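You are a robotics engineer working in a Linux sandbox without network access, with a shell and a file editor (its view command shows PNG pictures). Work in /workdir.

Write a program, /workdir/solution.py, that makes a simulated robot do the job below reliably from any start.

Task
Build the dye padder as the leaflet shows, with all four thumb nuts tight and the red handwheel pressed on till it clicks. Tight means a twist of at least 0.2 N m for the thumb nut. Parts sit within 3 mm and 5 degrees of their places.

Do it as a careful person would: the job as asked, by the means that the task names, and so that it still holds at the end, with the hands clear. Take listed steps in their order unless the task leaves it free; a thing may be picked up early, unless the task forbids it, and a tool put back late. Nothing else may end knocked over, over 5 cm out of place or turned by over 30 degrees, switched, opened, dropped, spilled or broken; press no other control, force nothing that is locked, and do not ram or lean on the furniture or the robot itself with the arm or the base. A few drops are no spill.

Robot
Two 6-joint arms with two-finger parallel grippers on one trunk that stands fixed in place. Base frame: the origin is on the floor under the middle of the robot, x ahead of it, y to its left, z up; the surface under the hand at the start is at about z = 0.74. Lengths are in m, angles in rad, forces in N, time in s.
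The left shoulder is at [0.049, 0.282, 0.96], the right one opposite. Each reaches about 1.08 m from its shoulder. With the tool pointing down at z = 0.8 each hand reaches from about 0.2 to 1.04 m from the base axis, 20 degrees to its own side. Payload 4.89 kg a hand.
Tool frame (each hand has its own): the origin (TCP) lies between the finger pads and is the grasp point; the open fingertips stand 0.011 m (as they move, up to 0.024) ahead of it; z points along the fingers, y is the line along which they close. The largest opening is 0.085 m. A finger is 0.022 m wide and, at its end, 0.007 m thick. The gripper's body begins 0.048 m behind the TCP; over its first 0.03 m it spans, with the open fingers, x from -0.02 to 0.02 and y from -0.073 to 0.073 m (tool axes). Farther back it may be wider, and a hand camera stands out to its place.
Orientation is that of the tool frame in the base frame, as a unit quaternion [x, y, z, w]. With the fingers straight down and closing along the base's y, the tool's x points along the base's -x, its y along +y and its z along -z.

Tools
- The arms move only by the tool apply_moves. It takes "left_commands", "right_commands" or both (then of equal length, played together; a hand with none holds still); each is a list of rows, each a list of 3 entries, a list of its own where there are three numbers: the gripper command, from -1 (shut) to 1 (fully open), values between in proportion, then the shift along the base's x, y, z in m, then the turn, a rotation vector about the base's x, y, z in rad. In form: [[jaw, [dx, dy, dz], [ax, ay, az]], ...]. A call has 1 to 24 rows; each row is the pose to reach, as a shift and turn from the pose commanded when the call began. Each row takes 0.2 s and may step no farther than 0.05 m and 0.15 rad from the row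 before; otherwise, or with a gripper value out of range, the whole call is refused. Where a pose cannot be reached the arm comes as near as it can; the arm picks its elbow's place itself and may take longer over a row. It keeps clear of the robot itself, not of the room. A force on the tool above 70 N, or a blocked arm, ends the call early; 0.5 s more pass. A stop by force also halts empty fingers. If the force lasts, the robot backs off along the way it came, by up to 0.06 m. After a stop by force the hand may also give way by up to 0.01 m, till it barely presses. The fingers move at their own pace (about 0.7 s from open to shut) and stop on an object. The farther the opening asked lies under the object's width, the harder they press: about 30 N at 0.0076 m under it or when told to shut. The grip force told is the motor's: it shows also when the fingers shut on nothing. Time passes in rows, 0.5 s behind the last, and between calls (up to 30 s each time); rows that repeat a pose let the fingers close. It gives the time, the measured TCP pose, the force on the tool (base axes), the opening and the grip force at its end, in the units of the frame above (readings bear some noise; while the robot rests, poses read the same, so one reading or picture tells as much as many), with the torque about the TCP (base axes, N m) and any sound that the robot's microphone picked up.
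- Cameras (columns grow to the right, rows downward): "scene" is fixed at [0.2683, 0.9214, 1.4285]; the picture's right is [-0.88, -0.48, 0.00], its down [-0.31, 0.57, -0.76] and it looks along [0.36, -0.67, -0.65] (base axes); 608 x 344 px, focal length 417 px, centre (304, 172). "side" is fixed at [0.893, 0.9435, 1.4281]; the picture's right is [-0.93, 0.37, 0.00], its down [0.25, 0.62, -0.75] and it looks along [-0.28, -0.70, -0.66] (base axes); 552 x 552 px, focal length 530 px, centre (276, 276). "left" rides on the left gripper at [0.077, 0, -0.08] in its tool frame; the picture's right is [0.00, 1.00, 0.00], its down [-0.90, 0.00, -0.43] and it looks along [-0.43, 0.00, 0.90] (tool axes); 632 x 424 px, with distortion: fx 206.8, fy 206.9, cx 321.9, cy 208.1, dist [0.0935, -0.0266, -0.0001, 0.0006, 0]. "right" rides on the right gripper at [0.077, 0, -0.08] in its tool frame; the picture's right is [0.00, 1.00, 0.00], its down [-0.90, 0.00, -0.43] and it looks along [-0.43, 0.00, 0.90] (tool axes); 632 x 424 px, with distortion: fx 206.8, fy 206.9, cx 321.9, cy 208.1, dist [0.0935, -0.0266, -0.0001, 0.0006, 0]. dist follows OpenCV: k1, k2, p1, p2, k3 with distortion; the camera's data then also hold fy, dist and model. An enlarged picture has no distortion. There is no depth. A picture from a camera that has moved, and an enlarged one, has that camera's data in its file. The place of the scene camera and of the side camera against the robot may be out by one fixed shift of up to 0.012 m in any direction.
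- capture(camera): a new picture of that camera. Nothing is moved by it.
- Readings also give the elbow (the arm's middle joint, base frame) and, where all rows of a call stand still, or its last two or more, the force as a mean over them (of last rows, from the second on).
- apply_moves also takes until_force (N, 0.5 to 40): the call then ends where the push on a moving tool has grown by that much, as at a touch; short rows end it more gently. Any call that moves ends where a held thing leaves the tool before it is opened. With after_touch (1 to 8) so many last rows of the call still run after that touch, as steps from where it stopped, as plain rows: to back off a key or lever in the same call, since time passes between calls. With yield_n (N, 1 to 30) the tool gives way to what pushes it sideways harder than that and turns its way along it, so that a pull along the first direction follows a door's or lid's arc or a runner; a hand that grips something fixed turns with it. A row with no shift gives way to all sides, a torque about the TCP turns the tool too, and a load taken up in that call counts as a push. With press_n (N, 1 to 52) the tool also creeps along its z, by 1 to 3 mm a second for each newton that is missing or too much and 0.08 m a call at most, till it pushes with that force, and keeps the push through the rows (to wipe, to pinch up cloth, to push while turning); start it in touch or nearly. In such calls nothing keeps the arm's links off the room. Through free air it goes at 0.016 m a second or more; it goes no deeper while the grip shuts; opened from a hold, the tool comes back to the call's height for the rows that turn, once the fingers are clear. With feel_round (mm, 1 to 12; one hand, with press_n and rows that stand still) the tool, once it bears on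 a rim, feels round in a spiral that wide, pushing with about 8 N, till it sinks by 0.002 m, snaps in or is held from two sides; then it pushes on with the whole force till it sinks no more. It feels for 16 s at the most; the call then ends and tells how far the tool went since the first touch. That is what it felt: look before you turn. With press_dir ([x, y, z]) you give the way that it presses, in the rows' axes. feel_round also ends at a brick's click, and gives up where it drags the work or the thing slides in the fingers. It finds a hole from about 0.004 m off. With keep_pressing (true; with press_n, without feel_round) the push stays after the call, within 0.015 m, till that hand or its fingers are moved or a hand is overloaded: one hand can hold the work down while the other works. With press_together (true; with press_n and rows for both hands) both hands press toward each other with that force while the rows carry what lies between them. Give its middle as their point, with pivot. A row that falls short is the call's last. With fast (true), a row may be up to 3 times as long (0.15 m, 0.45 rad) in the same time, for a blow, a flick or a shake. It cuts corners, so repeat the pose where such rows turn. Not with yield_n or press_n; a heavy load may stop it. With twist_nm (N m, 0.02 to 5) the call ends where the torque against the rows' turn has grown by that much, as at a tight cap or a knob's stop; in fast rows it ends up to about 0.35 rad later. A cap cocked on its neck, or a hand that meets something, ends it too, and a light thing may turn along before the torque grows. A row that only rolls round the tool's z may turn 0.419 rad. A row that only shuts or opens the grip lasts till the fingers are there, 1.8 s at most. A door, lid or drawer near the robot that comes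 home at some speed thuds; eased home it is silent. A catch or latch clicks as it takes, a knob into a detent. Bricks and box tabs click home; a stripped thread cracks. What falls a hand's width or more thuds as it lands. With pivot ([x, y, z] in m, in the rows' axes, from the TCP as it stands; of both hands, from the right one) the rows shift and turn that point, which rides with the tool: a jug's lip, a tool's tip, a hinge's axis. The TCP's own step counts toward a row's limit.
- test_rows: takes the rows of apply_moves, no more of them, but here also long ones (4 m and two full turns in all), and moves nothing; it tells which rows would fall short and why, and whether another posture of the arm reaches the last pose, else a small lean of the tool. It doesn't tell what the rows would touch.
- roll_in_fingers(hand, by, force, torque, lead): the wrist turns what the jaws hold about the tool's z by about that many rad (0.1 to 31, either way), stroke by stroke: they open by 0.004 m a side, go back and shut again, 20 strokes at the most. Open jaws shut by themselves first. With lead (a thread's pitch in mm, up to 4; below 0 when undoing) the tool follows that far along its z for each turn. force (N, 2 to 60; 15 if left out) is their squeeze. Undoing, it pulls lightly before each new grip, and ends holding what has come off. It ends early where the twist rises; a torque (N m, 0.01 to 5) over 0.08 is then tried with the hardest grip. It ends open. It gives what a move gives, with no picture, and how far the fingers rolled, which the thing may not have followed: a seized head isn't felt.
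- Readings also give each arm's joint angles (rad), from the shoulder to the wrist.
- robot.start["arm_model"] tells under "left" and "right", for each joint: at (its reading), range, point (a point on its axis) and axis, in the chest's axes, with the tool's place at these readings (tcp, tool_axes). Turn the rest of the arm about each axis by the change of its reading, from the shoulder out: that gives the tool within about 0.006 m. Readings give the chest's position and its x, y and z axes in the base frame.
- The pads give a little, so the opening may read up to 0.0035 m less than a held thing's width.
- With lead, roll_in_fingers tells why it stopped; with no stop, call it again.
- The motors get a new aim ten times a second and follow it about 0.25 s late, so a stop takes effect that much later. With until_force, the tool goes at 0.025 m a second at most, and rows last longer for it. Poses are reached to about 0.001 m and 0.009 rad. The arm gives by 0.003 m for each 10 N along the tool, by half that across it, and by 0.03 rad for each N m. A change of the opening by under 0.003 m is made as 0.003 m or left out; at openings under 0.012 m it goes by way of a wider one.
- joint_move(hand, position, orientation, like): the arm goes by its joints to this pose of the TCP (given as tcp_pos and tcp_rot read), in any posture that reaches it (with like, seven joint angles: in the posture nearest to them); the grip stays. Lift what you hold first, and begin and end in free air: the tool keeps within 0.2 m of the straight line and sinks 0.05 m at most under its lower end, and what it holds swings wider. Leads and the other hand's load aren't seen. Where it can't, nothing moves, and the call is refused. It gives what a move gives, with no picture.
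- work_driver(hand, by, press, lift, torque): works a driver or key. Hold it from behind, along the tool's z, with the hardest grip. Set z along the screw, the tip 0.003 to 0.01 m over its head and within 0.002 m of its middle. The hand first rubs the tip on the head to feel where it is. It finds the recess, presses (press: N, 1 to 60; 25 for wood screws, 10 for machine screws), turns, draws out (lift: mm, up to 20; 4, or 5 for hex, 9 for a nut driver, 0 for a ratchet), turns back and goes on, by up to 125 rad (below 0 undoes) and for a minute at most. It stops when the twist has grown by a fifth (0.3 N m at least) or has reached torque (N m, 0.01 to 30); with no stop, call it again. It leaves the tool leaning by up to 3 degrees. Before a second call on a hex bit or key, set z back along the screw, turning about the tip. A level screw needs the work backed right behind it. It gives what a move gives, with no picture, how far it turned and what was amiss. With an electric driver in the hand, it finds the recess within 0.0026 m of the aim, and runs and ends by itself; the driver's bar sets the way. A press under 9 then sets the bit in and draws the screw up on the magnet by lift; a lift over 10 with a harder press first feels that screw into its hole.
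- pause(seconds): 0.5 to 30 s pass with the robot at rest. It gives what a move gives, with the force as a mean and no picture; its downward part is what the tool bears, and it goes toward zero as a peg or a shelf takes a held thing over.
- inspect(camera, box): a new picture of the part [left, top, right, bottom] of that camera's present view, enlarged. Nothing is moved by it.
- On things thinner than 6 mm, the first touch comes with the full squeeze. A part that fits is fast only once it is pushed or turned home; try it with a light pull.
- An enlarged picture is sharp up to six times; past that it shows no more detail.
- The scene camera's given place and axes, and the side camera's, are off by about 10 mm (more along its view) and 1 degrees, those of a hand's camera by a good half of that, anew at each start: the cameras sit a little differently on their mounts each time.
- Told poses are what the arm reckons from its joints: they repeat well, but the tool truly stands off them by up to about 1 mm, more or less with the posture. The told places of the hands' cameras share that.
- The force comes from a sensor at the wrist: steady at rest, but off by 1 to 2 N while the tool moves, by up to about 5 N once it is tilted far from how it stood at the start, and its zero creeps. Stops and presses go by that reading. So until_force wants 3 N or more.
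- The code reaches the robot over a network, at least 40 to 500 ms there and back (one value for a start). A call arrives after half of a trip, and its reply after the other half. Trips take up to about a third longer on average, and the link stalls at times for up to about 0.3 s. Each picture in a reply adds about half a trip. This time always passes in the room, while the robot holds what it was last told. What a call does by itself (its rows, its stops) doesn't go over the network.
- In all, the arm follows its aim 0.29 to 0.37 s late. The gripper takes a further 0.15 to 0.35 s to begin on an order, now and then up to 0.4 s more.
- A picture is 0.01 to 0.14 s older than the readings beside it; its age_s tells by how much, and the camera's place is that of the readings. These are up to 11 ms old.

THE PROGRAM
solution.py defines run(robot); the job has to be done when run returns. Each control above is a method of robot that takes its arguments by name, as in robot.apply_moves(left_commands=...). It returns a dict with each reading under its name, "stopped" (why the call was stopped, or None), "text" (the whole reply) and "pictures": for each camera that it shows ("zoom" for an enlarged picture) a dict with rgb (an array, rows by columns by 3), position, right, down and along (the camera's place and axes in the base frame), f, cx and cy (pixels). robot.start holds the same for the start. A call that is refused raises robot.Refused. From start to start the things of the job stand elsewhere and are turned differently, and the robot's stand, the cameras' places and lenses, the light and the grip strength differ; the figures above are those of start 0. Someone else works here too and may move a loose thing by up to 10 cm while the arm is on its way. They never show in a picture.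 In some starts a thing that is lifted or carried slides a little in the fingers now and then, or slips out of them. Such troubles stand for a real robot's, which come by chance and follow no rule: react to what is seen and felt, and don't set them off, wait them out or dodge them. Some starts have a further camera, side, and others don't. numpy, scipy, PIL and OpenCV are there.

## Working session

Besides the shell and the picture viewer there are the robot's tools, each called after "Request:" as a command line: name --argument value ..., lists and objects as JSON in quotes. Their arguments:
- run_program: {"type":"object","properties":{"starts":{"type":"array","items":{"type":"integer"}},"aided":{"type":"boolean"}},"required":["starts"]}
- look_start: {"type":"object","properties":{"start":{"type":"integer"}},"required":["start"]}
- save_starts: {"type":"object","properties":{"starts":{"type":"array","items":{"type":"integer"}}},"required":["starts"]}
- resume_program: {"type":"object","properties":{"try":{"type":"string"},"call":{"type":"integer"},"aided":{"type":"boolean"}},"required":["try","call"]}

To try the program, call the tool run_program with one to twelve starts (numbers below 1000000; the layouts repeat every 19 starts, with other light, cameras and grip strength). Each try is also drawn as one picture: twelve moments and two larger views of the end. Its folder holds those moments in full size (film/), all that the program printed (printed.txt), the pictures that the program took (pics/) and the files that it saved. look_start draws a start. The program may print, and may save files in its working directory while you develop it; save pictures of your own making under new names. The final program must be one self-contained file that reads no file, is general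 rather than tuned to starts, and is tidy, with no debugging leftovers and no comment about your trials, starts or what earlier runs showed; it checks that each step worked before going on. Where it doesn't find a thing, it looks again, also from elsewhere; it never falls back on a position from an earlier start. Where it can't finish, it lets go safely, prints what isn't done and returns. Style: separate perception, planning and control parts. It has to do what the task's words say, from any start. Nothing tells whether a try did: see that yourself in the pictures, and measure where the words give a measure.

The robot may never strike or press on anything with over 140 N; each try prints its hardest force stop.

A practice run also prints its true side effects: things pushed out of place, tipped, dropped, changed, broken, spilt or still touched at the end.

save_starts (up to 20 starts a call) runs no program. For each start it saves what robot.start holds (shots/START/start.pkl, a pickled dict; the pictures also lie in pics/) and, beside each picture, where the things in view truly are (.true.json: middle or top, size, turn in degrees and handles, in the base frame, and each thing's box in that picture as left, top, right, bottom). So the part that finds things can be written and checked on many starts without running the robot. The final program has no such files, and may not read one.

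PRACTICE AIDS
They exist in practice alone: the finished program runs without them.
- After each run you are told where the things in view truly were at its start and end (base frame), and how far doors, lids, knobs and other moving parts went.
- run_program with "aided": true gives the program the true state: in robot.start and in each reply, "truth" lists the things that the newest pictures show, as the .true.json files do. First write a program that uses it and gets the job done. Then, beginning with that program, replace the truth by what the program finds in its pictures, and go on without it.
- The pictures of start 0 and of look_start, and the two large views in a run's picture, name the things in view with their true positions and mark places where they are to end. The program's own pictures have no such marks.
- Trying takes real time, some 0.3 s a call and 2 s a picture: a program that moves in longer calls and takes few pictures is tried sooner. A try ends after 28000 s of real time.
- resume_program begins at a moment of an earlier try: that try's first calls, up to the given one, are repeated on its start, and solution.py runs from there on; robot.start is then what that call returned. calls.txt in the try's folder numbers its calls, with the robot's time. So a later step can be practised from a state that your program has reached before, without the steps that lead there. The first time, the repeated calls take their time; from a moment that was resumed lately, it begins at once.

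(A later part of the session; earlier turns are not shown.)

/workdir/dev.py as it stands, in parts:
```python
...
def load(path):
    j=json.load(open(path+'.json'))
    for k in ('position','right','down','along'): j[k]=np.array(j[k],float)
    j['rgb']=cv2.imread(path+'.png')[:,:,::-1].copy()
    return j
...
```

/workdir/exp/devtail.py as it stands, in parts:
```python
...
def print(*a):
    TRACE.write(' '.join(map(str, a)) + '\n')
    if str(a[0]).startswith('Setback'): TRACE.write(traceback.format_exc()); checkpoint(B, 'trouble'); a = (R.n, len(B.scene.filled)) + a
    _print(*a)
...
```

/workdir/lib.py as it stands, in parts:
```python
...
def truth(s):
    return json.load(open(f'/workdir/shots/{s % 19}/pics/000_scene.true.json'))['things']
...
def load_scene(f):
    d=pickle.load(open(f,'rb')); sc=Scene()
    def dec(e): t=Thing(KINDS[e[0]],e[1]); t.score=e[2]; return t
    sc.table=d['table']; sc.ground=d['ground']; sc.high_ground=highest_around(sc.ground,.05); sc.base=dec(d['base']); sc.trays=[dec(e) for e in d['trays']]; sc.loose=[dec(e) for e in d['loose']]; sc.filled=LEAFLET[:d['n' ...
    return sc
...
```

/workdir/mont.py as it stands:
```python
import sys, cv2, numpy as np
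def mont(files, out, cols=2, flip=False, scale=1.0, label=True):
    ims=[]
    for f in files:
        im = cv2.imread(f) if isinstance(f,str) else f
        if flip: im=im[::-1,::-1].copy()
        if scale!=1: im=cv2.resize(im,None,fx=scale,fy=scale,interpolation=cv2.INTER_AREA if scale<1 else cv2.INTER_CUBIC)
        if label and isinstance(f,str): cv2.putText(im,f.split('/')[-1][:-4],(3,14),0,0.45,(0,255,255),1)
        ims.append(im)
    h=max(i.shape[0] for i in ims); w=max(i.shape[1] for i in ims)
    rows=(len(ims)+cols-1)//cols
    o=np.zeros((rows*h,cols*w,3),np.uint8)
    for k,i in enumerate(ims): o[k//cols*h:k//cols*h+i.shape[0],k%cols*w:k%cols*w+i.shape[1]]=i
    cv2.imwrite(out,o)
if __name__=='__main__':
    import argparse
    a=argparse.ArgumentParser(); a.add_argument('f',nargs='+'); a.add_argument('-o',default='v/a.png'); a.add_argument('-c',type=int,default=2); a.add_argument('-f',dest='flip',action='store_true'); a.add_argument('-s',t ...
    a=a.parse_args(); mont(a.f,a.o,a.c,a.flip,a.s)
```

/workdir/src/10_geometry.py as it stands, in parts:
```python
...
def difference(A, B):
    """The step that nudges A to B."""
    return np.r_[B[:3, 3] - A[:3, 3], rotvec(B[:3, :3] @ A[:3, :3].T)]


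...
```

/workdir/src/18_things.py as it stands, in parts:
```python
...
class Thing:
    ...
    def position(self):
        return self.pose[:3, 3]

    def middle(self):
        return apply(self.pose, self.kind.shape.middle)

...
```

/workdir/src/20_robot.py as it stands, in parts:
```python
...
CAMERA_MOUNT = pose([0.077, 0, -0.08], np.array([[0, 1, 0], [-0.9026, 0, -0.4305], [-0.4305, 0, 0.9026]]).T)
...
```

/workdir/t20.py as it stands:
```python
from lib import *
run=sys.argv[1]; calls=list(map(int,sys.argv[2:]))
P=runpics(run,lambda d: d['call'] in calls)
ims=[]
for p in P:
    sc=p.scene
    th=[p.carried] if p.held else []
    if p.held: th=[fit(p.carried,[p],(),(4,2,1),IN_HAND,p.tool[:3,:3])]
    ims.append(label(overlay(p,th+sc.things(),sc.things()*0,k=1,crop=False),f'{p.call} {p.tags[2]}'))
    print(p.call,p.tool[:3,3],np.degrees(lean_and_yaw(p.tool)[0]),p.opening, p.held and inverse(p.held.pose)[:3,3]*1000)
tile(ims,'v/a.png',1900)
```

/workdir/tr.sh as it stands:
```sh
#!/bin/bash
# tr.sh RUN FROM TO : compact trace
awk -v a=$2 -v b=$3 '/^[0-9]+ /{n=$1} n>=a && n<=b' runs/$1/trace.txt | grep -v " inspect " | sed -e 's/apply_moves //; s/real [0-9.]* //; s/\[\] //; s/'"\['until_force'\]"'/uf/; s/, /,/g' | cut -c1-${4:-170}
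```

View /workdir/v/a.png

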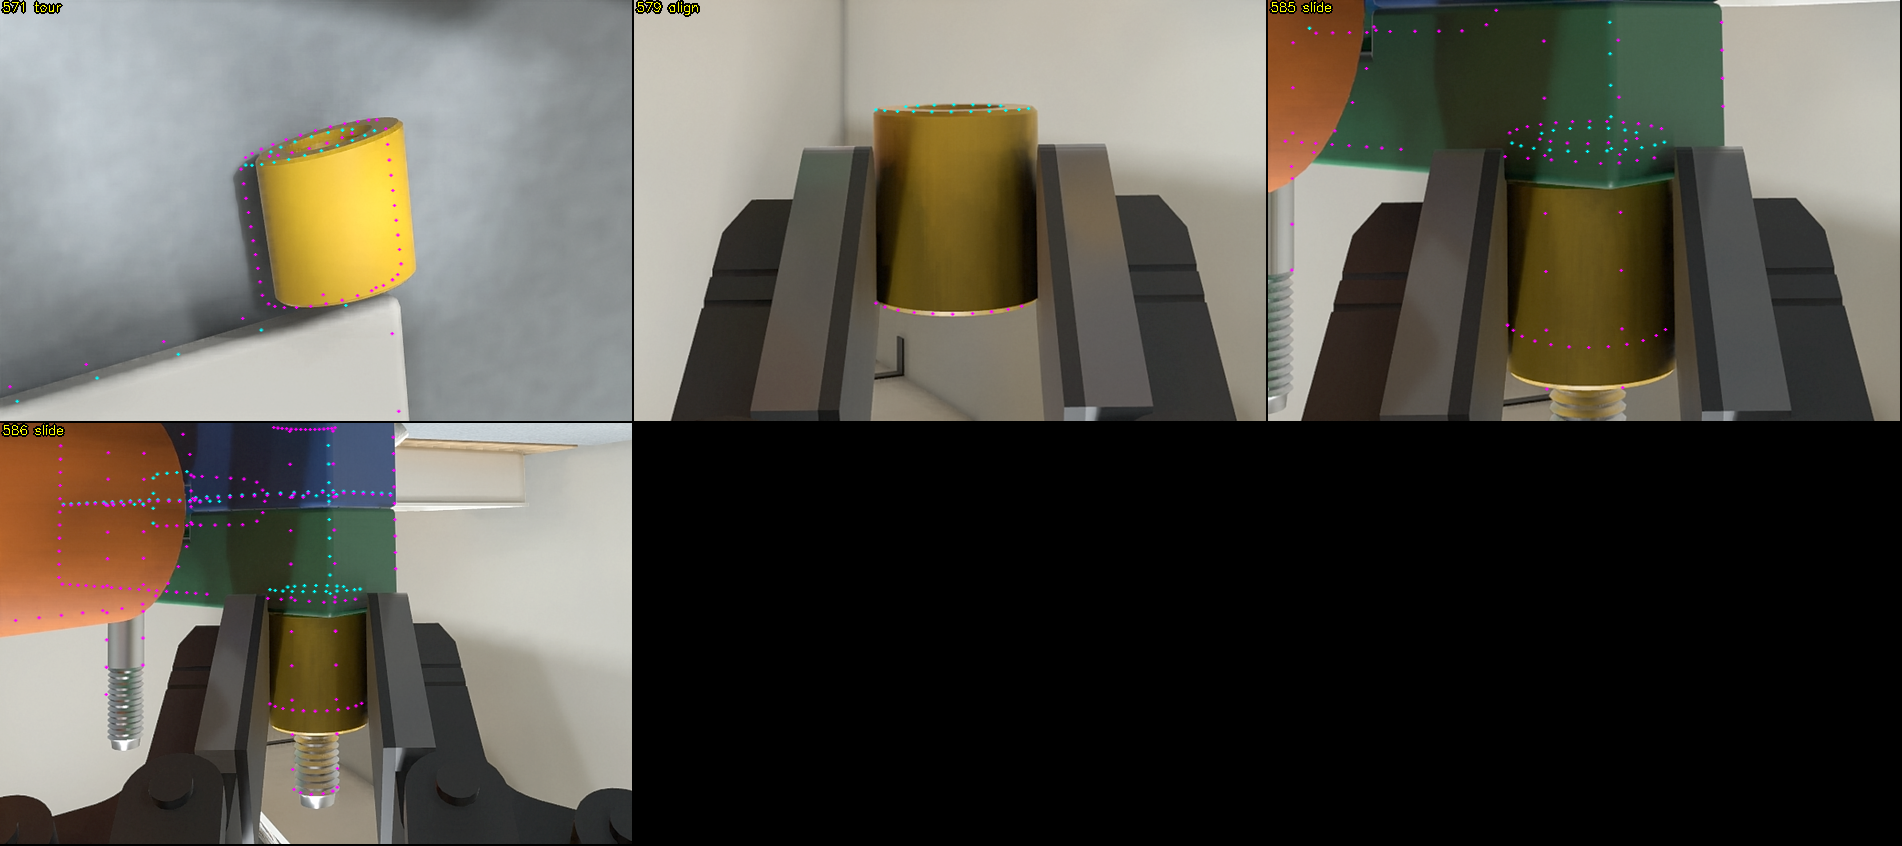

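```bash
cd /workdir; f() { ./tr.sh $1 $2 $3 ${4:-130} | grep -v "^  File\|^    \|Traceback\|run_path\|refind\|CHECKP"; }; echo 106; f 021_start106 685 698; f 021_start106 785 791;  echo 111; f 021_start111 455 465; echo 102; f 021_start102 694 698;  f 021_start102 872 886; grep -h FOUND runs/021_start102/trace.txt | tail -4 | tr ';' '\n' | grep -i buffer
```

```text
106
685 right 8 uf t=1157.4 F[-0.6,0.1,0.3] M[-0.03,-0.15,0.02] w0.0177 g6.3 p[0.5849,0.15,0.907]  
686 right 5 uf t=1159.1 F[-0.6,0.6,-0.3] M[-0.09,-0.14,-0.03] w0.0177 g6.3 p[0.585,0.1505,0.8956]  TOUCH
687 right 2 ['press_n','feel_round','press_dir'] t=1167.5 F[0.0,-1.5,0.5] M[0.07,-0.13,0.05] w0.0177 g6.0 p[0.5848,0.1513,0.886] {
688 right 1 uf t=1168.5 F[0.0,-1.1,2.4] M[0.12,-0.11,0.06] w0.0177 g6.4 p[0.5848,0.1513,0.886]  
689 right 8 uf t=1170.0 F[0.3,-0.4,-0.1] M[0.04,-0.02,0.05] w0.0177 g6.1 p[0.5847,0.1511,0.8848]  TOUCH
  <genexpr> spring buffer 0.33 seen 0.64 moved [-0.   0.   0.   0.1  0.4  0. ]
  <genexpr> spring buffer 0.42 seen 0.68 moved [  -2.6   -2.1    4.3   84.6 -124.2    2.1]
692 right 2 ['press_n','feel_round','press_dir'] t=1183.6 F[-0.1,-0.6,0.9] M[0.02,-0.07,0.02] w0.0177 g6.2 p[0.5858,0.1509,0.8769]
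693 right 1 uf t=1184.8 F[0.4,-0.5,0.7] M[0.07,-0.07,0.03] w0.0177 g6.4 p[0.5858,0.1509,0.8769]  TOUCH
  <genexpr> spring buffer 0.38 seen 0.65 moved [-0.   0.   0.1  0.2 -0.9  0. ]
  <genexpr> spring buffer 0.42 seen 0.79 moved [  0.7   0.6   0.8 -45.3  68.5  -0.5]
696 right 2 ['press_n','feel_round','press_dir'] t=1196.8 F[-0.5,-0.5,1.5] M[0.02,-0.2,0.03] w0.0177 g5.7 p[0.5851,0.151,0.8726] {
697 right 2 uf t=1197.9 F[-0.4,-0.1,0.8] M[0.01,-0.13,0.02] w0.0177 g6.1 p[0.585,0.1509,0.8726]  TOUCH
698 right 2 ['press_n','feel_round','press_dir'] t=1210.1 F[0.4,-1.2,0.7] M[0.04,-0.18,-0.01] w0.0181 g7.5 p[0.5849,0.1512,0.8724]
Setback: the spring buffer slipped out of the fingers.
785 right 3 t=1309.2 F[-0.1,0.5,-0.5] M[-0.09,-0.04,0.03] w0.0847 g0.1 p[0.7719,-0.059,0.8255]  
787 right 1 t=1313.6 F[0.1,0.9,-0.6] M[-0.14,-0.03,0.03] w0.0256 g0.1 p[0.772,-0.059,0.8254]  
788 right 7 t=1315.7 F[0.6,-0.5,-0.8] M[0.06,0.05,0.02] w0.0256 g0.1 p[0.6892,-0.019,0.8187]  
789 right 14 uf t=1319.3 F[0.3,0.6,-0.8] M[-0.05,0.01,0.03] w0.0256 g0.1 p[0.6894,-0.019,0.7791]  
790 right 1 t=1320.7 F[0.3,-0.3,-0.6] M[0.06,0.02,0.03] w0.0148 g30.5 p[0.6892,-0.0193,0.7784]  
791 right 6 t=1321.7 F[-0.5,-0.2,-0.8] M[0.02,-0.09,0.0] w0.0173 g2.9 p[0.689,-0.0194,0.7948] {'stopped': 'stopped in row 3 (right
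Setback: the spring buffer slipped out of the fingers.
111
456 right 3 t=776.6 F[0.4,-0.5,-1.1] M[0.09,0.06,-0.01] w0.0848 g0.1 p[0.6366,-0.3311,0.8255]  
458 right 1 t=782.6 F[0.7,-0.8,-1.4] M[0.12,0.09,-0.02] w0.0257 g0.1 p[0.6368,-0.3311,0.8256]  
459 right 4 t=784.2 F[0.9,-0.7,-0.4] M[0.11,0.12,-0.02] w0.0257 g0.1 p[0.5727,-0.2658,0.8184]  
460 right 14 uf t=787.7 F[0.4,-1.0,-0.4] M[0.14,0.06,-0.02] w0.0257 g0.0 p[0.5732,-0.266,0.7781]  
461 right 1 t=789.1 F[0.6,-0.9,-0.5] M[0.13,0.08,-0.02] w0.0156 g0.0 p[0.5732,-0.266,0.7781]  
462 right 6 t=791.1 F[0.2,-0.6,-1.3] M[0.06,0.03,-0.02] w0.0156 g0.1 p[0.5727,-0.2663,0.819]  
463 right 15 t=795.0 F[0.2,-1.1,-1.1] M[0.16,0.02,-0.01] w0.0156 g0.1 p[0.5558,0.0512,0.9275]  
  <genexpr> spring buffer 0.21 seen 0.57 moved [ 0.1 -0.2  0.   0.7  0.3 -0. ]
  <genexpr> spring buffer 0.24 seen 0.57 moved [  0.   -0.1   2.  -25.6  60.9  -0.4]
Setback: the spring buffer does not sit in the fingers as it should.
102
695 right 3 t=1186.2 F[-0.9,1.3,-1.6] M[-0.19,-0.11,0.0] w0.0851 g0.0 p[0.3709,-0.0628,0.8147]  
697 right 3 t=1187.8 F[-1.5,1.0,-1.3] M[-0.15,-0.2,-0.01] w0.0851 g0.0 p[0.4556,-0.0875,0.8176]  
Setback: the spring buffer can't be gripped.
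872 right 8 t=1415.8 F[0.5,0.1,-1.2] M[-0.07,0.16,0.02] w0.0259 g0.0 p[0.4076,-0.0417,0.7959]  
873 right 14 uf t=1419.3 F[0.7,0.7,-1.2] M[-0.16,0.19,0.06] w0.0259 g0.0 p[0.3839,-0.0554,0.7667]  
874 right 1 t=1420.7 F[0.5,0.6,-0.8] M[-0.14,0.14,0.06] w0.0168 g2.7 p[0.384,-0.0554,0.7668]  
875 right 6 t=1422.7 F[0.3,0.5,-1.7] M[-0.14,0.19,0.02] w0.0168 g2.2 p[0.3841,-0.0555,0.8073]  
876 right 23 t=1428.2 F[-0.7,0.0,-2.3] M[0.16,-0.25,-0.1] w0.0168 g2.4 p[0.3445,0.1368,0.9261]  
  <genexpr> spring buffer 0.79 seen 0.61 moved [-0.1  0.1 -0.  -0.2 -1.2  0. ]
  <genexpr> spring buffer 0.76 seen 0.61 moved [   1.7    2.9   -1.4 -102.3   70.9    0.3]
  refit_base base 0.60 seen 0.36 moved [ 0.5 -0.6 -0.1 -0.2 -0.4  1. ]
879 right 8 t=1431.1 F[-1.2,0.4,-1.7] M[-0.07,-0.18,-0.01] w0.0168 g2.8 p[0.4093,0.2843,0.9724]  
881 right 5 t=1433.1 F[-1.1,1.1,-1.6] M[-0.17,-0.15,0.0] w0.0168 g2.3 p[0.4208,0.1393,0.9694]  
883 right 5 t=1435.1 F[-1.3,0.3,-1.7] M[-0.06,-0.16,-0.01] w0.0168 g3.3 p[0.5657,0.1312,0.9732]  
  refit_base base 0.66 seen 0.40 moved [-0.2 -0.5 -0.4 -0.5  0.1 -5.5]
885 right 8 t=1437.9 F[-0.4,0.1,-2.3] M[0.15,-0.23,-0.07] w0.0168 g2.6 p[0.3449,0.1367,0.9256]  
  <genexpr> spring buffer 0.74 seen 0.61 moved [ 0.1 -0.1 -0.3  3.1 -1.3  0. ]
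  <genexpr> spring buffer 0.82 seen 0.66 moved [  0.5   0.2  -0.5  21.4 -17.1  -0.1]
Setback: the spring buffer has slid too far in the fingers.
 spring buffer 0.87 (368 -65 747)
 spring buffer 0.81 (473 -113 747)
 spring buffer 0.79 (476 10 747)
 spring buffer 0.88 (368 -65 747)
 spring buffer 0.83 (473 -113 748)
 spring buffer 0.82 (476 10 747)
 spring buffer 0.80 (473 -112 747)
 spring buffer 0.79 (405 -263 749)
 spring buffer 0.79 (476 10 747)
 spring buffer 0.87 (368 -65 748)
 spring buffer 0.80 (405 -263 749)
 spring buffer 0.80 (476 10 747)
```

```bash
cd /workdir; python - <<'E'
from lib import *
for s in range(19):
    print(s,[ (np.round(np.array(t['centre'])*1000).astype(int).tolist(),t.get('tilt')) for t in truth(s) if 'buffer' in t.get('name','')], [t['size'] for t in truth(s) if 'buffer' in t.get('name','')][:1])
E
grep -n "refind spring" runs/021_start102/trace.txt | cut -c1-120;  python t20.py 021_start102 693 695 697 877
```

```text
0 [([723, 61, 758], 0), ([558, 60, 758], 0), ([627, 49, 758], 0), ([780, 9, 758], 0)] [[0.018, 0.018, 0.02]]
1 [([485, -136, 749], 90), ([575, -106, 758], 0), ([631, 45, 758], 0), ([529, -67, 758], 0)] [[0.018, 0.018, 0.02]]
2 [([650, -67, 758], 0), ([602, 78, 758], 0), ([534, -1, 749], 90), ([704, -51, 758], 0)] [[0.018, 0.018, 0.02]]
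3 [([542, 55, 758], 0), ([679, 70, 758], 0), ([621, -58, 758], 0), ([804, -70, 758], 0)] [[0.018, 0.018, 0.02]]
4 [([752, 34, 758], 0), ([642, 125, 750], 0), ([667, 1, 758], 0), ([828, 99, 758], 0)] [[0.018, 0.018, 0.02]]
5 [([581, -47, 758], 0), ([602, 91, 758], 0), ([693, 142, 749], 90), ([531, -5, 749], 90)] [[0.018, 0.018, 0.02]]
6 [([633, 91, 749], 90), ([694, 89, 749], 90), ([613, 28, 758], 0), ([551, -77, 758], 0)] [[0.018, 0.018, 0.02]]
7 [([528, 92, 749], 90), ([477, 10, 749], 90), ([523, -96, 758], 0), ([474, -112, 749], 90)] [[0.018, 0.018, 0.02]]
8 [([773, -85, 758], 0), ([661, -106, 758], 0), ([739, -8, 758], 0), ([756, -192, 758], 0)] [[0.018, 0.018, 0.02]]
9 [([598, -67, 749], 90), ([685, -132, 758], 0), ([625, -33, 758], 0), ([625, -125, 758], 0)] [[0.018, 0.018, 0.02]]
10 [([675, -6, 758], 0), ([584, 89, 749], 90), ([709, 5, 758], 0), ([867, -10, 758], 0)] [[0.018, 0.018, 0.02]]
11 [([639, -67, 750], 0), ([634, 111, 749], 90), ([890, 49, 758], 0), ([689, -20, 758], 0)] [[0.018, 0.018, 0.02]]
12 [([574, 127, 749], 90), ([801, 140, 749], 90), ([606, -57, 758], 0), ([732, -151, 758], 0)] [[0.018, 0.018, 0.02]]
13 [([557, 64, 758], 0), ([576, -5, 758], 0), ([479, 72, 749], 90), ([531, -11, 758], 0)] [[0.018, 0.018, 0.02]]
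14 [([579, 69, 758], 0), ([655, -181, 749], 90), ([758, -111, 758], 0), ([639, -43, 758], 0)] [[0.018, 0.018, 0.02]]
15 [([643, 129, 749], 90), ([513, 78, 758], 0), ([480, 20, 749], 90), ([508, 2, 758], 0)] [[0.018, 0.018, 0.02]]
16 [([572, -266, 758], 0), ([502, -189, 758], 0), ([578, -75, 758], 0), ([770, -46, 758], 0)] [[0.018, 0.018, 0.02]]
17 [([766, -47, 758], 0), ([792, -142, 758], 0), ([649, -155, 758], 0), ([625, -286, 749], 90)] [[0.018, 0.018, 0.02]]
18 [([488, -213, 750], 0), ([488, -37, 750], 0), ([632, -51, 758], 0), ([645, 45, 749], 90)] [[0.018, 0.018, 0.02]]
825:  refind spring buffer 0.87 seen 1.00 moved [ -0.2  -0.2  -0.6 -10.4   1.1  -0. ]
826:  refind spring buffer 0.85 seen 1.00 moved [-0.   0.   0.   1.3  1.1 -0. ]
865:  refind spring buffer 0.90 seen 1.00 moved [  0.2  -0.2  -0.1 -45.7  -4.7 -22.3]
866:  refind spring buffer 0.90 seen 1.00 moved [-0.  -0.   0.  -0.   0.   0.4]
888:  refind spring buffer 0.90 seen 1.00 moved [-0.  -0.1 -2.5  3.8 -6.7 -7.3]
889:  refind spring buffer 0.91 seen 1.00 moved [-0.  -0.   0.   0.1 -0.2 -1.2]
996:  refind spring buffer 0.89 seen 1.00 moved [-0.2 -0.1 -1.   5.3 -9.4  1.8]
997:  refind spring buffer 0.90 seen 1.00 moved [ 0.   0.  -0.  -0.3  0.6  0.1]
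1104:  refind spring buffer 0.90 seen 1.00 moved [ -0.1  -0.1  -0.5  12.  -21.2   7.9]
1105:  refind spring buffer 0.92 seen 1.00 moved [-0.  -0.   0.   0.3 -0.5 -0. ]
1247:  refind spring buffer 0.83 seen 1.00 moved [-0.1 -0.2 -0.6 -0.7  6.  -3.4]
1248:  refind spring buffer 0.86 seen 1.00 moved [-0.   0.   0.  -0.8  6.2 -1.3]
1270:  refind spring buffer 0.87 seen 1.00 moved [ 0.1 -0.4 -2.4  4.4 -7.6  4.4]
1271:  refind spring buffer 0.89 seen 1.00 moved [-0.  -0.   0.   1.4 -2.3  0.5]
1378:  refind spring buffer 0.89 seen 1.00 moved [-0.3 -0.2 -1.   0.1 -0.1 -4.1]
1379:  refind spring buffer 0.89 seen 1.00 moved [ 0.   0.   0.  -1.6  2.8  0.1]
877 [0.34 0.14 0.93] [ 36.43 -26.08   0.  ] 0.0168 [-19.01   0.    19.01]
```

View /workdir/v/a.png

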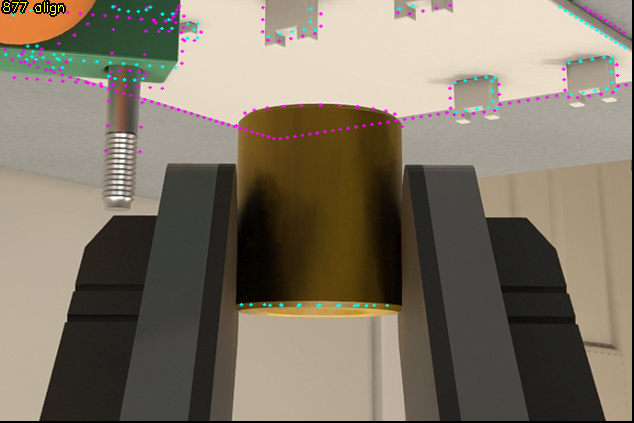

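```bash
cd /workdir; cat > t41.py <<'E'
from lib import *
import glob
for run in sys.argv[1:]:
    s=int(run.split('start')[1]); T=[t for t in truth(s) if 'centre' in t]
    f=open(f'runs/{run}/pics.pkl','rb'); D=[]
    while True:
        try: d=pickle.load(f)
        except Exception: break
        d.pop('rgb'); D.append(d)
    print(run, {h:np.round(difference(CAMERA_MOUNT,[d for d in D if d['hand']==h][-1]['mount'])*1000,1).tolist() for h in ('left','right')})
    # survey errors
    cks=sorted(glob.glob(f'runs/{run}/ck*.pkl'),key=lambda f:int(f.split('ck')[-1][:-4]))
    sc=load_scene(cks[0]); E=[]
    for p in sc.loose:
        c=[t for t in T if t['name'].startswith(p.kind.name.split()[0]) or p.kind.name in t['name']]
        if not c: continue
        e=min((p.middle()-t['centre'] for t in c),key=np.linalg.norm)
        if np.linalg.norm(e)<.01: E.append(np.r_[p.position[1],e]*1000)
    E=np.array(E)
    for nm,m in (('y>200',E[:,0]>200),('y<100',E[:,0]<100)):
        if m.any(): print('   survey',nm,m.sum(),'mean',E[m,1:].mean(0),'sd',E[m,1:].std(0))
E
python t41.py $(ls runs | grep 021_) 2>&1 | cut -c1-200
```

```text
021_start101 {'left': [-3.8, -1.8, 5.3, -3.1, -0.2, -0.9], 'right': [0.6, 5.7, 2.4, -0.7, 2.7, 5.3]}
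   survey y>200 4 mean [ 0.18 -1.36 -0.19] sd [0.32 0.34 0.74]
   survey y<100 11 mean [0.19 0.23 0.  ] sd [0.5  0.69 1.48]
021_start102 {'left': [-0.9, 5.0, -8.7, -2.6, -2.6, -7.7], 'right': [2.0, -1.5, -0.4, -5.8, 5.8, -11.6]}
   survey y>200 4 mean [-0.28  1.7  -0.74] sd [0.7  1.76 0.17]
   survey y<100 11 mean [-0.46 -0.5  -1.86] sd [0.25 0.24 0.33]
021_start103 {'left': [-6.5, -2.4, 5.3, 9.8, 0.6, 1.8], 'right': [-0.3, -0.1, -5.8, 11.0, 11.0, 11.7]}
   survey y>200 4 mean [-1.24  0.86 -0.76] sd [0.2  0.39 0.23]
   survey y<100 11 mean [ 0.57 -0.04 -0.79] sd [0.32 0.15 0.31]
021_start104 {'left': [6.1, 5.9, -5.4, 5.3, 1.5, -6.5], 'right': [6.1, 0.8, -6.2, 5.6, -3.3, -2.2]}
   survey y>200 4 mean [0.72 0.2  0.07] sd [0.37 0.19 0.66]
   survey y<100 11 mean [-0.17  1.15  0.51] sd [0.49 0.26 0.45]
021_start106 {'left': [3.7, 2.6, -1.9, -2.4, 2.8, 11.4], 'right': [-4.8, 1.0, 7.1, 7.5, -5.1, 2.8]}
   survey y>200 4 mean [-0.92 -0.44 -0.42] sd [0.47 0.42 0.39]
   survey y<100 9 mean [-0.1  -0.9  -0.75] sd [0.27 0.2  0.44]
021_start107 {'left': [7.3, 6.8, -0.4, -5.0, 3.3, -9.1], 'right': [3.6, -0.0, -7.3, -3.0, 10.9, -6.4]}
   survey y>200 4 mean [-0.39  0.07  0.26] sd [0.26 0.76 0.74]
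   survey y<100 9 mean [-0.29 -0.39 -0.3 ] sd [0.21 0.26 0.57]
021_start109 {'left': [1.4, -0.0, -3.1, 5.1, -8.3, 5.1], 'right': [-0.2, 5.4, 2.4, -1.1, -3.5, -2.4]}
   survey y>200 3 mean [-0.53  1.69  0.  ] sd [0.15 1.01 0.72]
   survey y<100 9 mean [-0.66 -0.14 -1.11] sd [0.14 0.22 0.41]
021_start111 {'left': [-4.4, -1.8, 2.0, 3.8, -7.2, -4.9], 'right': [8.4, -4.4, -8.9, -1.9, -6.9, 4.6]}
   survey y>200 4 mean [-0.77 -0.15 -0.47] sd [0.21 0.34 0.34]
   survey y<100 11 mean [ 0.04 -1.06 -1.01] sd [0.23 0.25 0.2 ]
021_start112 {'left': [-8.5, -2.9, 10.4, -4.6, 2.0, 1.1], 'right': [-1.9, 2.0, -12.3, -2.9, 16.3, -3.0]}
   survey y>200 4 mean [ 0.12 -0.9  -0.61] sd [0.46 0.29 0.23]
   survey y<100 11 mean [-0.19 -0.06 -0.24] sd [0.14 0.24 0.33]
021_start113 {'left': [-2.5, -7.1, -3.4, -2.3, 4.5, 1.6], 'right': [0.6, -1.9, -2.0, -9.7, -7.4, -6.2]}
   survey y>200 4 mean [ 0.64 -1.38 -0.25] sd [0.39 0.1  0.6 ]
   survey y<100 11 mean [-0.07 -0.04 -0.54] sd [0.28 0.55 0.83]
021_start96 {'left': [6.4, 1.6, 1.9, -0.3, -2.3, 2.5], 'right': [-3.4, -3.9, -4.8, -5.2, 0.8, 0.8]}
   survey y>200 3 mean [0.64 0.42 0.7 ] sd [0.65 0.96 0.6 ]
   survey y<100 11 mean [ 0.94  0.38 -0.85] sd [0.41 0.4  0.95]
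021_start99 {'left': [-8.3, 3.3, -2.1, 1.0, -11.3, 3.2], 'right': [6.0, 6.0, -3.6, -5.4, 4.1, 4.1]}
   survey y>200 4 mean [-1.38  0.3  -0.63] sd [0.6  0.28 0.37]
   survey y<100 9 mean [-0.97 -0.65 -0.95] sd [0.36 0.15 0.14]
```

```bash
cd /workdir; f() { ./tr.sh $1 $2 $3 ${4:-140} | grep -v "^  File\|^    \|Traceback\|run_path\|refind\|CHECKP"; }; echo 113; f 021_start113 328 349 ; echo 99; f 021_start99 655 666 200;  grep -h FOUND runs/021_start99/trace.txt | cut -c1-60
```

```text
113
328 right 4 t=539.0 F[1.4,0.4,-0.6] M[-0.05,0.2,-0.02] w0.0283 g0.1 p[0.7429,0.0092,0.8395]  
329 right 14 uf t=543.4 F[1.0,0.1,0.3] M[-0.01,0.14,-0.03] w0.0283 g0.1 p[0.7427,0.0098,0.7999]  
330 right 1 t=545.1 F[1.2,-0.1,-0.1] M[0.0,0.17,-0.03] w0.02 g28.8 p[0.7427,0.0097,0.7999]  
331 right 6 t=547.1 F[0.9,-0.1,-0.8] M[-0.01,0.15,-0.03] w0.02 g28.9 p[0.7427,0.0097,0.8396]  
332 right 19 t=551.7 F[0.8,0.0,-1.0] M[-0.02,0.12,-0.03] w0.02 g28.8 p[0.4391,0.132,0.9491]  
  <genexpr> bottom block 0.42 seen 0.83 moved [ 0.1 -0.  -0.1 -2.7  0.9 -3.5]
  <genexpr> bottom block 0.86 seen 0.81 moved [-0.   0.5 -4.5 35.7  5.5 -3.1]
  refit_base base 0.74 seen 0.43 moved [-0.9  0.8  0.   0.1  0.  -8.9]
335 right 2 t=553.5 F[1.6,-0.3,-1.0] M[0.01,0.22,-0.04] w0.02 g28.4 p[0.4378,0.1341,0.9534]  
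  <genexpr> bottom block 0.86 seen 0.80 moved [ 0.2 -0.   0.  -0.8  0.7  4.3]
  <genexpr> bottom block 0.86 seen 0.81 moved [ 0.2 -0.2  0.3 -4.  -0.8  5.2]
337 right 2 t=555.0 F[0.8,0.3,-0.3] M[-0.07,0.13,-0.01] w0.02 g29.1 p[0.4377,0.1343,0.9478]  
338 right 2 t=556.2 F[0.8,0.1,-0.3] M[-0.02,0.13,-0.01] w0.02 g28.8 p[0.4377,0.1344,0.9439]  
339 right 8 uf t=558.5 F[1.1,-0.9,-0.6] M[-0.08,0.15,-0.02] w0.02 g29.0 p[0.4373,0.1338,0.9326]  
340 right 24 uf t=562.1 F[1.1,-0.8,-1.7] M[-0.05,0.13,-0.03] w0.02 g28.2 p[0.4377,0.1336,0.8765]  TOUCH
341 right 2 ['press_n','feel_round','press_dir'] t=581.9 F[1.0,-1.4,0.7] M[-0.07,0.11,0.0] w0.02 g29.2 p[0.437,0.1337,0.8085] {'stopped': 's
342 right 2 uf t=583.0 F[0.4,-0.7,4.6] M[-0.14,0.16,-0.02] w0.02 g29.0 p[0.437,0.1337,0.8085]  
  <genexpr> bottom block 0.44 seen 0.79 moved [-0.1  0.   0.  -1.7 -0.4  7.4]
  <genexpr> bottom block 0.52 seen 0.80 moved [ 0.1  0.2  3.1 -1.5  4.   7.7]
345 right 2 ['press_n','feel_round','press_dir'] t=588.9 F[0.5,1.0,0.4] M[-0.04,0.05,-0.02] w0.02 g28.8 p[0.438,0.1325,0.8086] {'stopped': '
346 right 2 t=590.1 F[2.4,0.2,-0.2] M[-0.06,0.01,-0.08] w0.02 g28.9 p[0.4368,0.1333,0.8103]  
347 right 4 t=591.7 F[2.2,-7.4,19.8] M[2.89,1.36,-0.39] w0.02 g28.9 p[0.437,0.1398,0.8201]  
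348 right 1 uf t=592.9 F[2.2,-6.2,-5.0] M[1.21,0.47,-0.15] w0.02 g28.8 p[0.437,0.1378,0.8178]  TOUCH
349 right 2 ['press_n','feel_round','press_dir'] t=596.6 F[3.2,-1.9,4.9] M[0.01,0.17,-0.06] w0.0 g21.0 p[0.4386,0.1323,0.8123] {'stopped': '
Setback: the bottom block slipped out of the fingers.
99
655 left 2 t=1258.9 F[-0.3,0.0,-0.2] M[0.02,-0.01,-0.01] w0.02 g29.1 p[0.5783,0.1458,0.9405]  
656 left 8 uf t=1261.5 F[-0.9,-0.3,0.3] M[0.06,-0.1,0.0] w0.02 g28.9 p[0.5785,0.1455,0.9293]  
657 left 24 uf t=1263.5 F[-0.3,-0.2,-0.1] M[0.01,-0.11,0.0] w0.02 g28.7 p[0.5786,0.1457,0.9165]  TOUCH
658 left 2 ['press_n','feel_round','press_dir'] t=1276.6 F[1.1,2.6,0.5] M[0.1,-0.03,-0.09] w0.02 g28.7 p[0.5786,0.146,0.8368]  
659 left 6 uf t=1278.8 F[0.8,0.4,0.5] M[0.03,-0.06,-0.03] w0.02 g28.6 p[0.5789,0.1461,0.813]  
660 left 8 uf t=1281.1 F[-0.5,0.9,1.2] M[-0.01,-0.08,-0.02] w0.02 g29.4 p[0.579,0.1459,0.8069]  TOUCH
  <genexpr> bottom block 0.49 seen 0.78 moved [ 0.2  0.2  0.  -0.2  3.2  0.7]
  <genexpr> bottom block 0.49 seen 0.78 moved [ 0.6  0.1 -0.3 -4.5 -1.2  0.9]
663 left 2 ['press_n','feel_round','press_dir'] t=1290.5 F[-0.4,0.5,1.6] M[0.03,-0.09,-0.01] w0.02 g29.2 p[0.5789,0.1455,0.8068] {'stopped': 'stopped in row 2 (left hand): it sank and bears again,or i
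664 left 2 t=1292.0 F[0.3,0.2,-0.8] M[0.05,-0.15,-0.02] w0.02 g29.5 p[0.5791,0.1455,0.8089]  
665 left 6 t=1294.2 F[3.3,-2.5,22.1] M[-0.87,-3.13,-0.46] w0.02 g29.0 p[0.5888,0.1411,0.8212]  
Setback: the left arm fell short.
666 left 24 t=1296.0 F[-0.9,-0.4,1.7] M[0.02,-0.17,-0.07] w0.0 g24.4 p[0.5832,0.1438,0.9412] {'stopped': 'stopped in row 4 (left hand): the held thing left the tool; the commanded pose is now the meas
Setback: the bottom block slipped out of the fingers.
FOUND base 0.77 (811 305 740); trough 0.90 (897 677 760); ha
FOUND base 0.77 (686 266 740); trough 0.90 (897 677 760); ha
FOUND base 0.79 (577 246 740); trough 0.89 (897 677 760); ha
FOUND base 0.79 (542 136 740); trough 0.90 (897 677 760); ha
FOUND base 0.78 (524 78 740); trough 0.91 (897 677 760); han
FOUND base 0.73 (524 78 739); cap block 0.88 (880 -135 756);
FOUND base 0.70 (528 80 740); handwheel 0.88 (740 -123 766);
FOUND base 0.70 (528 79 740); handwheel 0.87 (740 -123 766);
FOUND base 0.69 (529 79 739); handwheel 0.88 (740 -123 766);
```

```bash
cd /workdir; f() { ./tr.sh $1 $2 $3 ${4:-140} | grep -v "^  File\|^    \|Traceback\|run_path\|refind\|CHECKP"; }; f 021_start99 772 788 120; f 021_start99 885 935 110; python t20.py 021_start99 661 662 653
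```

```text
772 right 2 ['press_n','feel_round','press_dir'] t=1544.4 F[-0.6,-1.2,0.0] M[0.1,0.06,0.06] w0.08 g29.0 p[0.5749,0.1398,
773 right 2 t=1545.9 F[1.2,-0.3,-1.8] M[0.09,0.12,0.1] w0.08 g28.5 p[0.5741,0.1399,0.8263]  
774 right 2 t=1547.3 F[6.5,7.4,-4.0] M[0.31,0.14,0.37] w0.08 g28.7 p[0.5738,0.14,0.8263]  
775 right 6 uf t=1548.9 F[3.1,2.5,-0.8] M[0.18,0.05,0.28] w0.08 g28.5 p[0.5738,0.14,0.8253]  TOUCH
776 right 2 ['press_n','feel_round','press_dir'] t=1554.0 F[1.6,-1.5,0.3] M[0.07,0.14,0.1] w0.08 g28.9 p[0.5738,0.1402,0
777 right 2 t=1555.4 F[5.7,7.1,-4.1] M[0.3,0.1,0.35] w0.08 g28.3 p[0.5737,0.14,0.8258]  
778 right 2 t=1556.9 F[4.1,5.3,-3.2] M[0.18,0.12,0.15] w0.08 g27.8 p[0.5737,0.1395,0.8258]  
779 right 6 uf t=1558.5 F[2.5,2.2,-0.1] M[0.17,0.14,0.15] w0.08 g28.5 p[0.5737,0.1395,0.8252]  TOUCH
780 right 2 ['press_n','feel_round','press_dir'] t=1576.1 F[1.3,3.0,5.0] M[0.08,0.02,-0.75] w0.08 g29.1 p[0.5762,0.1443,
781 right 5 uf t=1577.6 F[0.9,-0.4,0.8] M[0.16,0.16,0.03] w0.08 g28.9 p[0.5762,0.1444,0.8221]  TOUCH
782 right 2 ['press_n','feel_round','press_dir'] t=1586.5 F[0.6,-0.8,0.4] M[0.11,0.1,0.11] w0.08 g28.7 p[0.576,0.1447,0.
SLIDE False
783 right 24 uf t=1592.4 F[1.0,-0.3,-1.5] M[0.07,0.11,0.09] w0.08 g28.9 p[0.5738,0.1388,0.9144]  
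784 right 6 uf t=1594.6 F[1.5,-0.7,-1.7] M[0.14,0.15,0.14] w0.08 g28.6 p[0.5728,0.1373,0.9377]  
785 right 2 t=1596.1 F[1.4,-0.4,-1.7] M[0.1,0.15,0.12] w0.08 g28.7 p[0.573,0.1374,0.9384]  
  <genexpr> bottom block 0.16 seen 1.00 moved [ 0.   0.   0.1  2.3  2.1 -0.9]
  <genexpr> bottom block 0.63 seen 1.00 moved [ -0.9  -3.6   5.9 -84.4  44.2  -8.3]
  refit_base base 0.67 seen 0.68 moved [ 0.1 -0.4 -0.3 -0.1  0.2 -6.2]
Setback: the bottom block has slid too far in the fingers.
885 right 1 t=1777.4 F[0.7,0.3,0.3] M[-0.04,0.12,0.03] w0.02 g28.5 p[0.4877,-0.1522,0.7921]  
886 right 6 t=1779.7 F[1.1,0.4,-1.1] M[-0.05,0.14,0.01] w0.02 g29.1 p[0.4874,-0.1525,0.8322]  
887 right 22 t=1785.2 F[0.4,0.3,-1.1] M[-0.06,0.03,0.02] w0.02 g28.3 p[0.5795,0.15,0.9483]  
  <genexpr> bottom block 0.88 seen 0.80 moved [ 0.   0.1 -0.1  1.4  7.9 -0.4]
  <genexpr> bottom block 0.90 seen 0.80 moved [ 0.4 -0.3 -0.7 -5.4  8.5 -0.2]
  refit_base base 0.81 seen 0.58 moved [ 0.7 -0.3 -0.7  0.6  0.2  0.1]
890 right 2 t=1788.0 F[0.9,0.6,-0.7] M[-0.09,0.1,0.02] w0.02 g29.0 p[0.5795,0.1501,0.9428]  
891 right 2 t=1789.5 F[0.7,0.2,-0.7] M[-0.03,0.08,0.02] w0.02 g29.6 p[0.5798,0.1486,0.9388]  
892 right 8 uf t=1792.1 F[1.4,0.8,-0.4] M[-0.12,0.18,0.03] w0.02 g28.9 p[0.5801,0.1489,0.9273]  
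893 right 24 uf t=1794.1 F[1.4,0.4,-1.1] M[-0.05,0.17,0.02] w0.02 g29.5 p[0.58,0.1488,0.9141]  TOUCH
894 right 2 ['press_n','feel_round','press_dir'] t=1816.3 F[5.1,4.8,6.4] M[-0.04,0.26,-0.28] w0.02 g29.2 p[0.5
895 right 7 uf t=1817.8 F[2.6,3.9,0.3] M[-0.1,0.2,-0.07] w0.02 g28.5 p[0.5806,0.149,0.8396]  TOUCH
896 right 2 ['press_n','feel_round','press_dir'] t=1824.6 F[1.8,1.3,0.8] M[-0.15,0.1,0.0] w0.02 g28.9 p[0.5795
897 right 2 t=1826.1 F[0.4,1.3,-2.0] M[-0.03,0.17,-0.13] w0.02 g28.3 p[0.5804,0.1492,0.8408]  
898 right 2 t=1827.5 F[2.1,0.5,-1.0] M[-0.03,0.2,0.0] w0.02 g29.0 p[0.5795,0.1496,0.842]  
899 right 7 uf t=1829.0 F[1.5,0.0,0.9] M[-0.03,0.17,0.02] w0.02 g28.6 p[0.5798,0.1501,0.8397]  TOUCH
900 right 2 ['press_n','feel_round','press_dir'] t=1835.2 F[0.8,1.3,0.2] M[-0.11,0.21,0.01] w0.02 g29.2 p[0.58
901 right 2 t=1836.6 F[0.3,0.0,-0.9] M[-0.08,0.26,-0.01] w0.02 g28.7 p[0.5805,0.1497,0.8413]  
902 right 2 t=1838.1 F[0.0,-1.0,-1.3] M[0.01,0.08,0.29] w0.02 g28.6 p[0.5805,0.1495,0.8412]  
903 right 7 uf t=1839.7 F[1.2,-0.3,0.9] M[-0.03,0.18,0.06] w0.02 g29.3 p[0.5806,0.1493,0.8396]  TOUCH
904 right 2 ['press_n','feel_round','press_dir'] t=1857.3 F[9.3,7.0,5.8] M[-0.16,0.31,0.41] w0.02 g29.0 p[0.57
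905 right 2 t=1858.7 F[10.0,7.6,1.9] M[-0.09,0.22,0.41] w0.02 g29.2 p[0.5797,0.1496,0.8387]  
906 right 2 t=1860.2 F[9.0,6.4,1.8] M[0.02,0.18,0.15] w0.02 g28.4 p[0.5794,0.1493,0.8388]  
907 right 7 uf t=1861.7 F[5.7,3.8,-0.7] M[-0.13,0.22,0.11] w0.02 g28.6 p[0.5794,0.1492,0.8388]  TOUCH
908 right 2 ['press_n','feel_round','press_dir'] t=1866.7 F[0.7,-0.9,1.0] M[-0.11,0.21,0.11] w0.02 g28.4 p[0.5
SLIDE False
909 right 24 uf t=1872.5 F[1.0,0.9,-1.1] M[-0.12,0.12,0.01] w0.02 g28.7 p[0.5797,0.1501,0.9324]  
910 right 4 uf t=1874.4 F[1.2,0.5,-1.3] M[-0.07,0.15,0.01] w0.02 g29.7 p[0.5797,0.1498,0.9479]  
911 right 2 t=1875.8 F[1.3,0.6,-1.3] M[-0.1,0.16,0.02] w0.02 g29.0 p[0.5798,0.1499,0.9484]  
  <genexpr> bottom block 0.89 seen 0.79 moved [ 0.3  0.1  0.2  0.6  1.8 -0.5]
  <genexpr> bottom block 0.90 seen 0.79 moved [ 0.2  0.1  0.6  1.1  2.8 -0.1]
  refit_base base 0.87 seen 0.60 moved [-0.1 -0.  -0.6  0.4  0.4  0.2]
914 right 2 t=1878.7 F[0.9,0.5,-0.8] M[-0.07,0.11,0.03] w0.02 g28.9 p[0.5797,0.15,0.9417]  
915 right 2 t=1880.2 F[1.6,0.3,-0.4] M[-0.04,0.2,0.03] w0.02 g29.2 p[0.5788,0.1503,0.9387]  
916 right 8 uf t=1883.0 F[1.5,1.2,0.5] M[-0.16,0.16,0.04] w0.02 g29.0 p[0.5787,0.1501,0.9306]  TOUCH
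917 right 2 ['press_n','feel_round','press_dir'] t=1888.0 F[1.5,0.5,0.1] M[-0.1,0.2,0.04] w0.02 g28.6 p[0.5796
918 right 23 uf t=1889.5 F[1.5,1.1,0.0] M[-0.12,0.17,0.04] w0.02 g28.6 p[0.5796,0.1504,0.9128]  TOUCH
919 right 2 ['press_n','feel_round','press_dir'] t=1898.2 F[1.4,0.4,1.2] M[-0.05,0.24,0.03] w0.02 g29.1 p[0.58
920 right 7 uf t=1899.6 F[1.4,0.4,1.4] M[-0.05,0.19,0.03] w0.02 g29.3 p[0.5804,0.1495,0.8385]  TOUCH
921 right 2 ['press_n','feel_round','press_dir'] t=1905.4 F[1.9,1.6,0.3] M[-0.11,0.14,0.03] w0.02 g28.5 p[0.58
922 right 2 t=1906.8 F[1.8,1.9,-1.0] M[-0.08,0.18,0.02] w0.02 g28.7 p[0.5803,0.1491,0.8403]  
923 right 2 t=1908.3 F[2.0,1.8,-0.6] M[-0.11,0.17,-0.05] w0.02 g28.8 p[0.5795,0.1497,0.8411]  
924 right 7 uf t=1909.8 F[1.5,0.7,0.7] M[-0.07,0.14,0.01] w0.02 g28.8 p[0.5796,0.1496,0.8386]  TOUCH
925 right 2 ['press_n','feel_round','press_dir'] t=1916.0 F[1.2,1.3,0.2] M[-0.12,0.19,0.04] w0.02 g28.8 p[0.58
926 right 2 t=1917.5 F[1.5,1.8,-1.6] M[-0.01,0.08,-0.01] w0.02 g28.6 p[0.5796,0.1497,0.8403]  
927 right 2 t=1918.9 F[1.3,0.8,0.3] M[-0.05,0.12,0.31] w0.02 g28.3 p[0.5796,0.1497,0.8408]  
928 right 7 uf t=1920.6 F[1.5,0.4,1.1] M[-0.1,0.14,0.43] w0.02 g29.1 p[0.5796,0.1496,0.8383]  TOUCH
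929 right 2 ['press_n','feel_round','press_dir'] t=1927.2 F[1.9,0.3,0.4] M[-0.03,0.23,0.31] w0.0205 g29.0 p[0.
930 right 2 t=1928.6 F[1.5,0.1,-2.2] M[0.02,0.12,0.2] w0.02 g29.0 p[0.5795,0.1497,0.8394]  
931 right 2 t=1930.1 F[1.0,0.9,-0.7] M[-0.13,0.12,0.03] w0.02 g28.6 p[0.5796,0.1498,0.8403]  
932 right 7 uf t=1931.6 F[1.2,0.8,0.8] M[-0.12,0.16,0.03] w0.02 g29.1 p[0.5797,0.1497,0.8382]  TOUCH
933 right 2 ['press_n','feel_round','press_dir'] t=1937.9 F[1.0,1.1,0.6] M[-0.04,0.2,0.04] w0.02 g29.2 p[0.580
SLIDE False
934 right 24 uf t=1943.8 F[1.1,0.9,-1.1] M[-0.14,0.12,0.01] w0.02 g28.9 p[0.5795,0.1493,0.9325]  
935 right 4 uf t=1945.6 F[1.1,1.1,-1.3] M[-0.16,0.13,0.02] w0.02 g28.6 p[0.5795,0.1492,0.9477]  
Setback: the bottom block does not go home.
653 [0.58 0.15 0.95] [-0.21  0.01  0.  ] 0.02 [ 0.24 -0.19 35.86]
661 [0.58 0.15 0.81] [ 0.42  0.22 -0.  ] 0.02 [ 0.24 -0.19 35.86]
662 [0.58 0.15 0.81] [ 0.43  0.21 -0.  ] 0.02 [ 0.24 -0.19 35.86]
```

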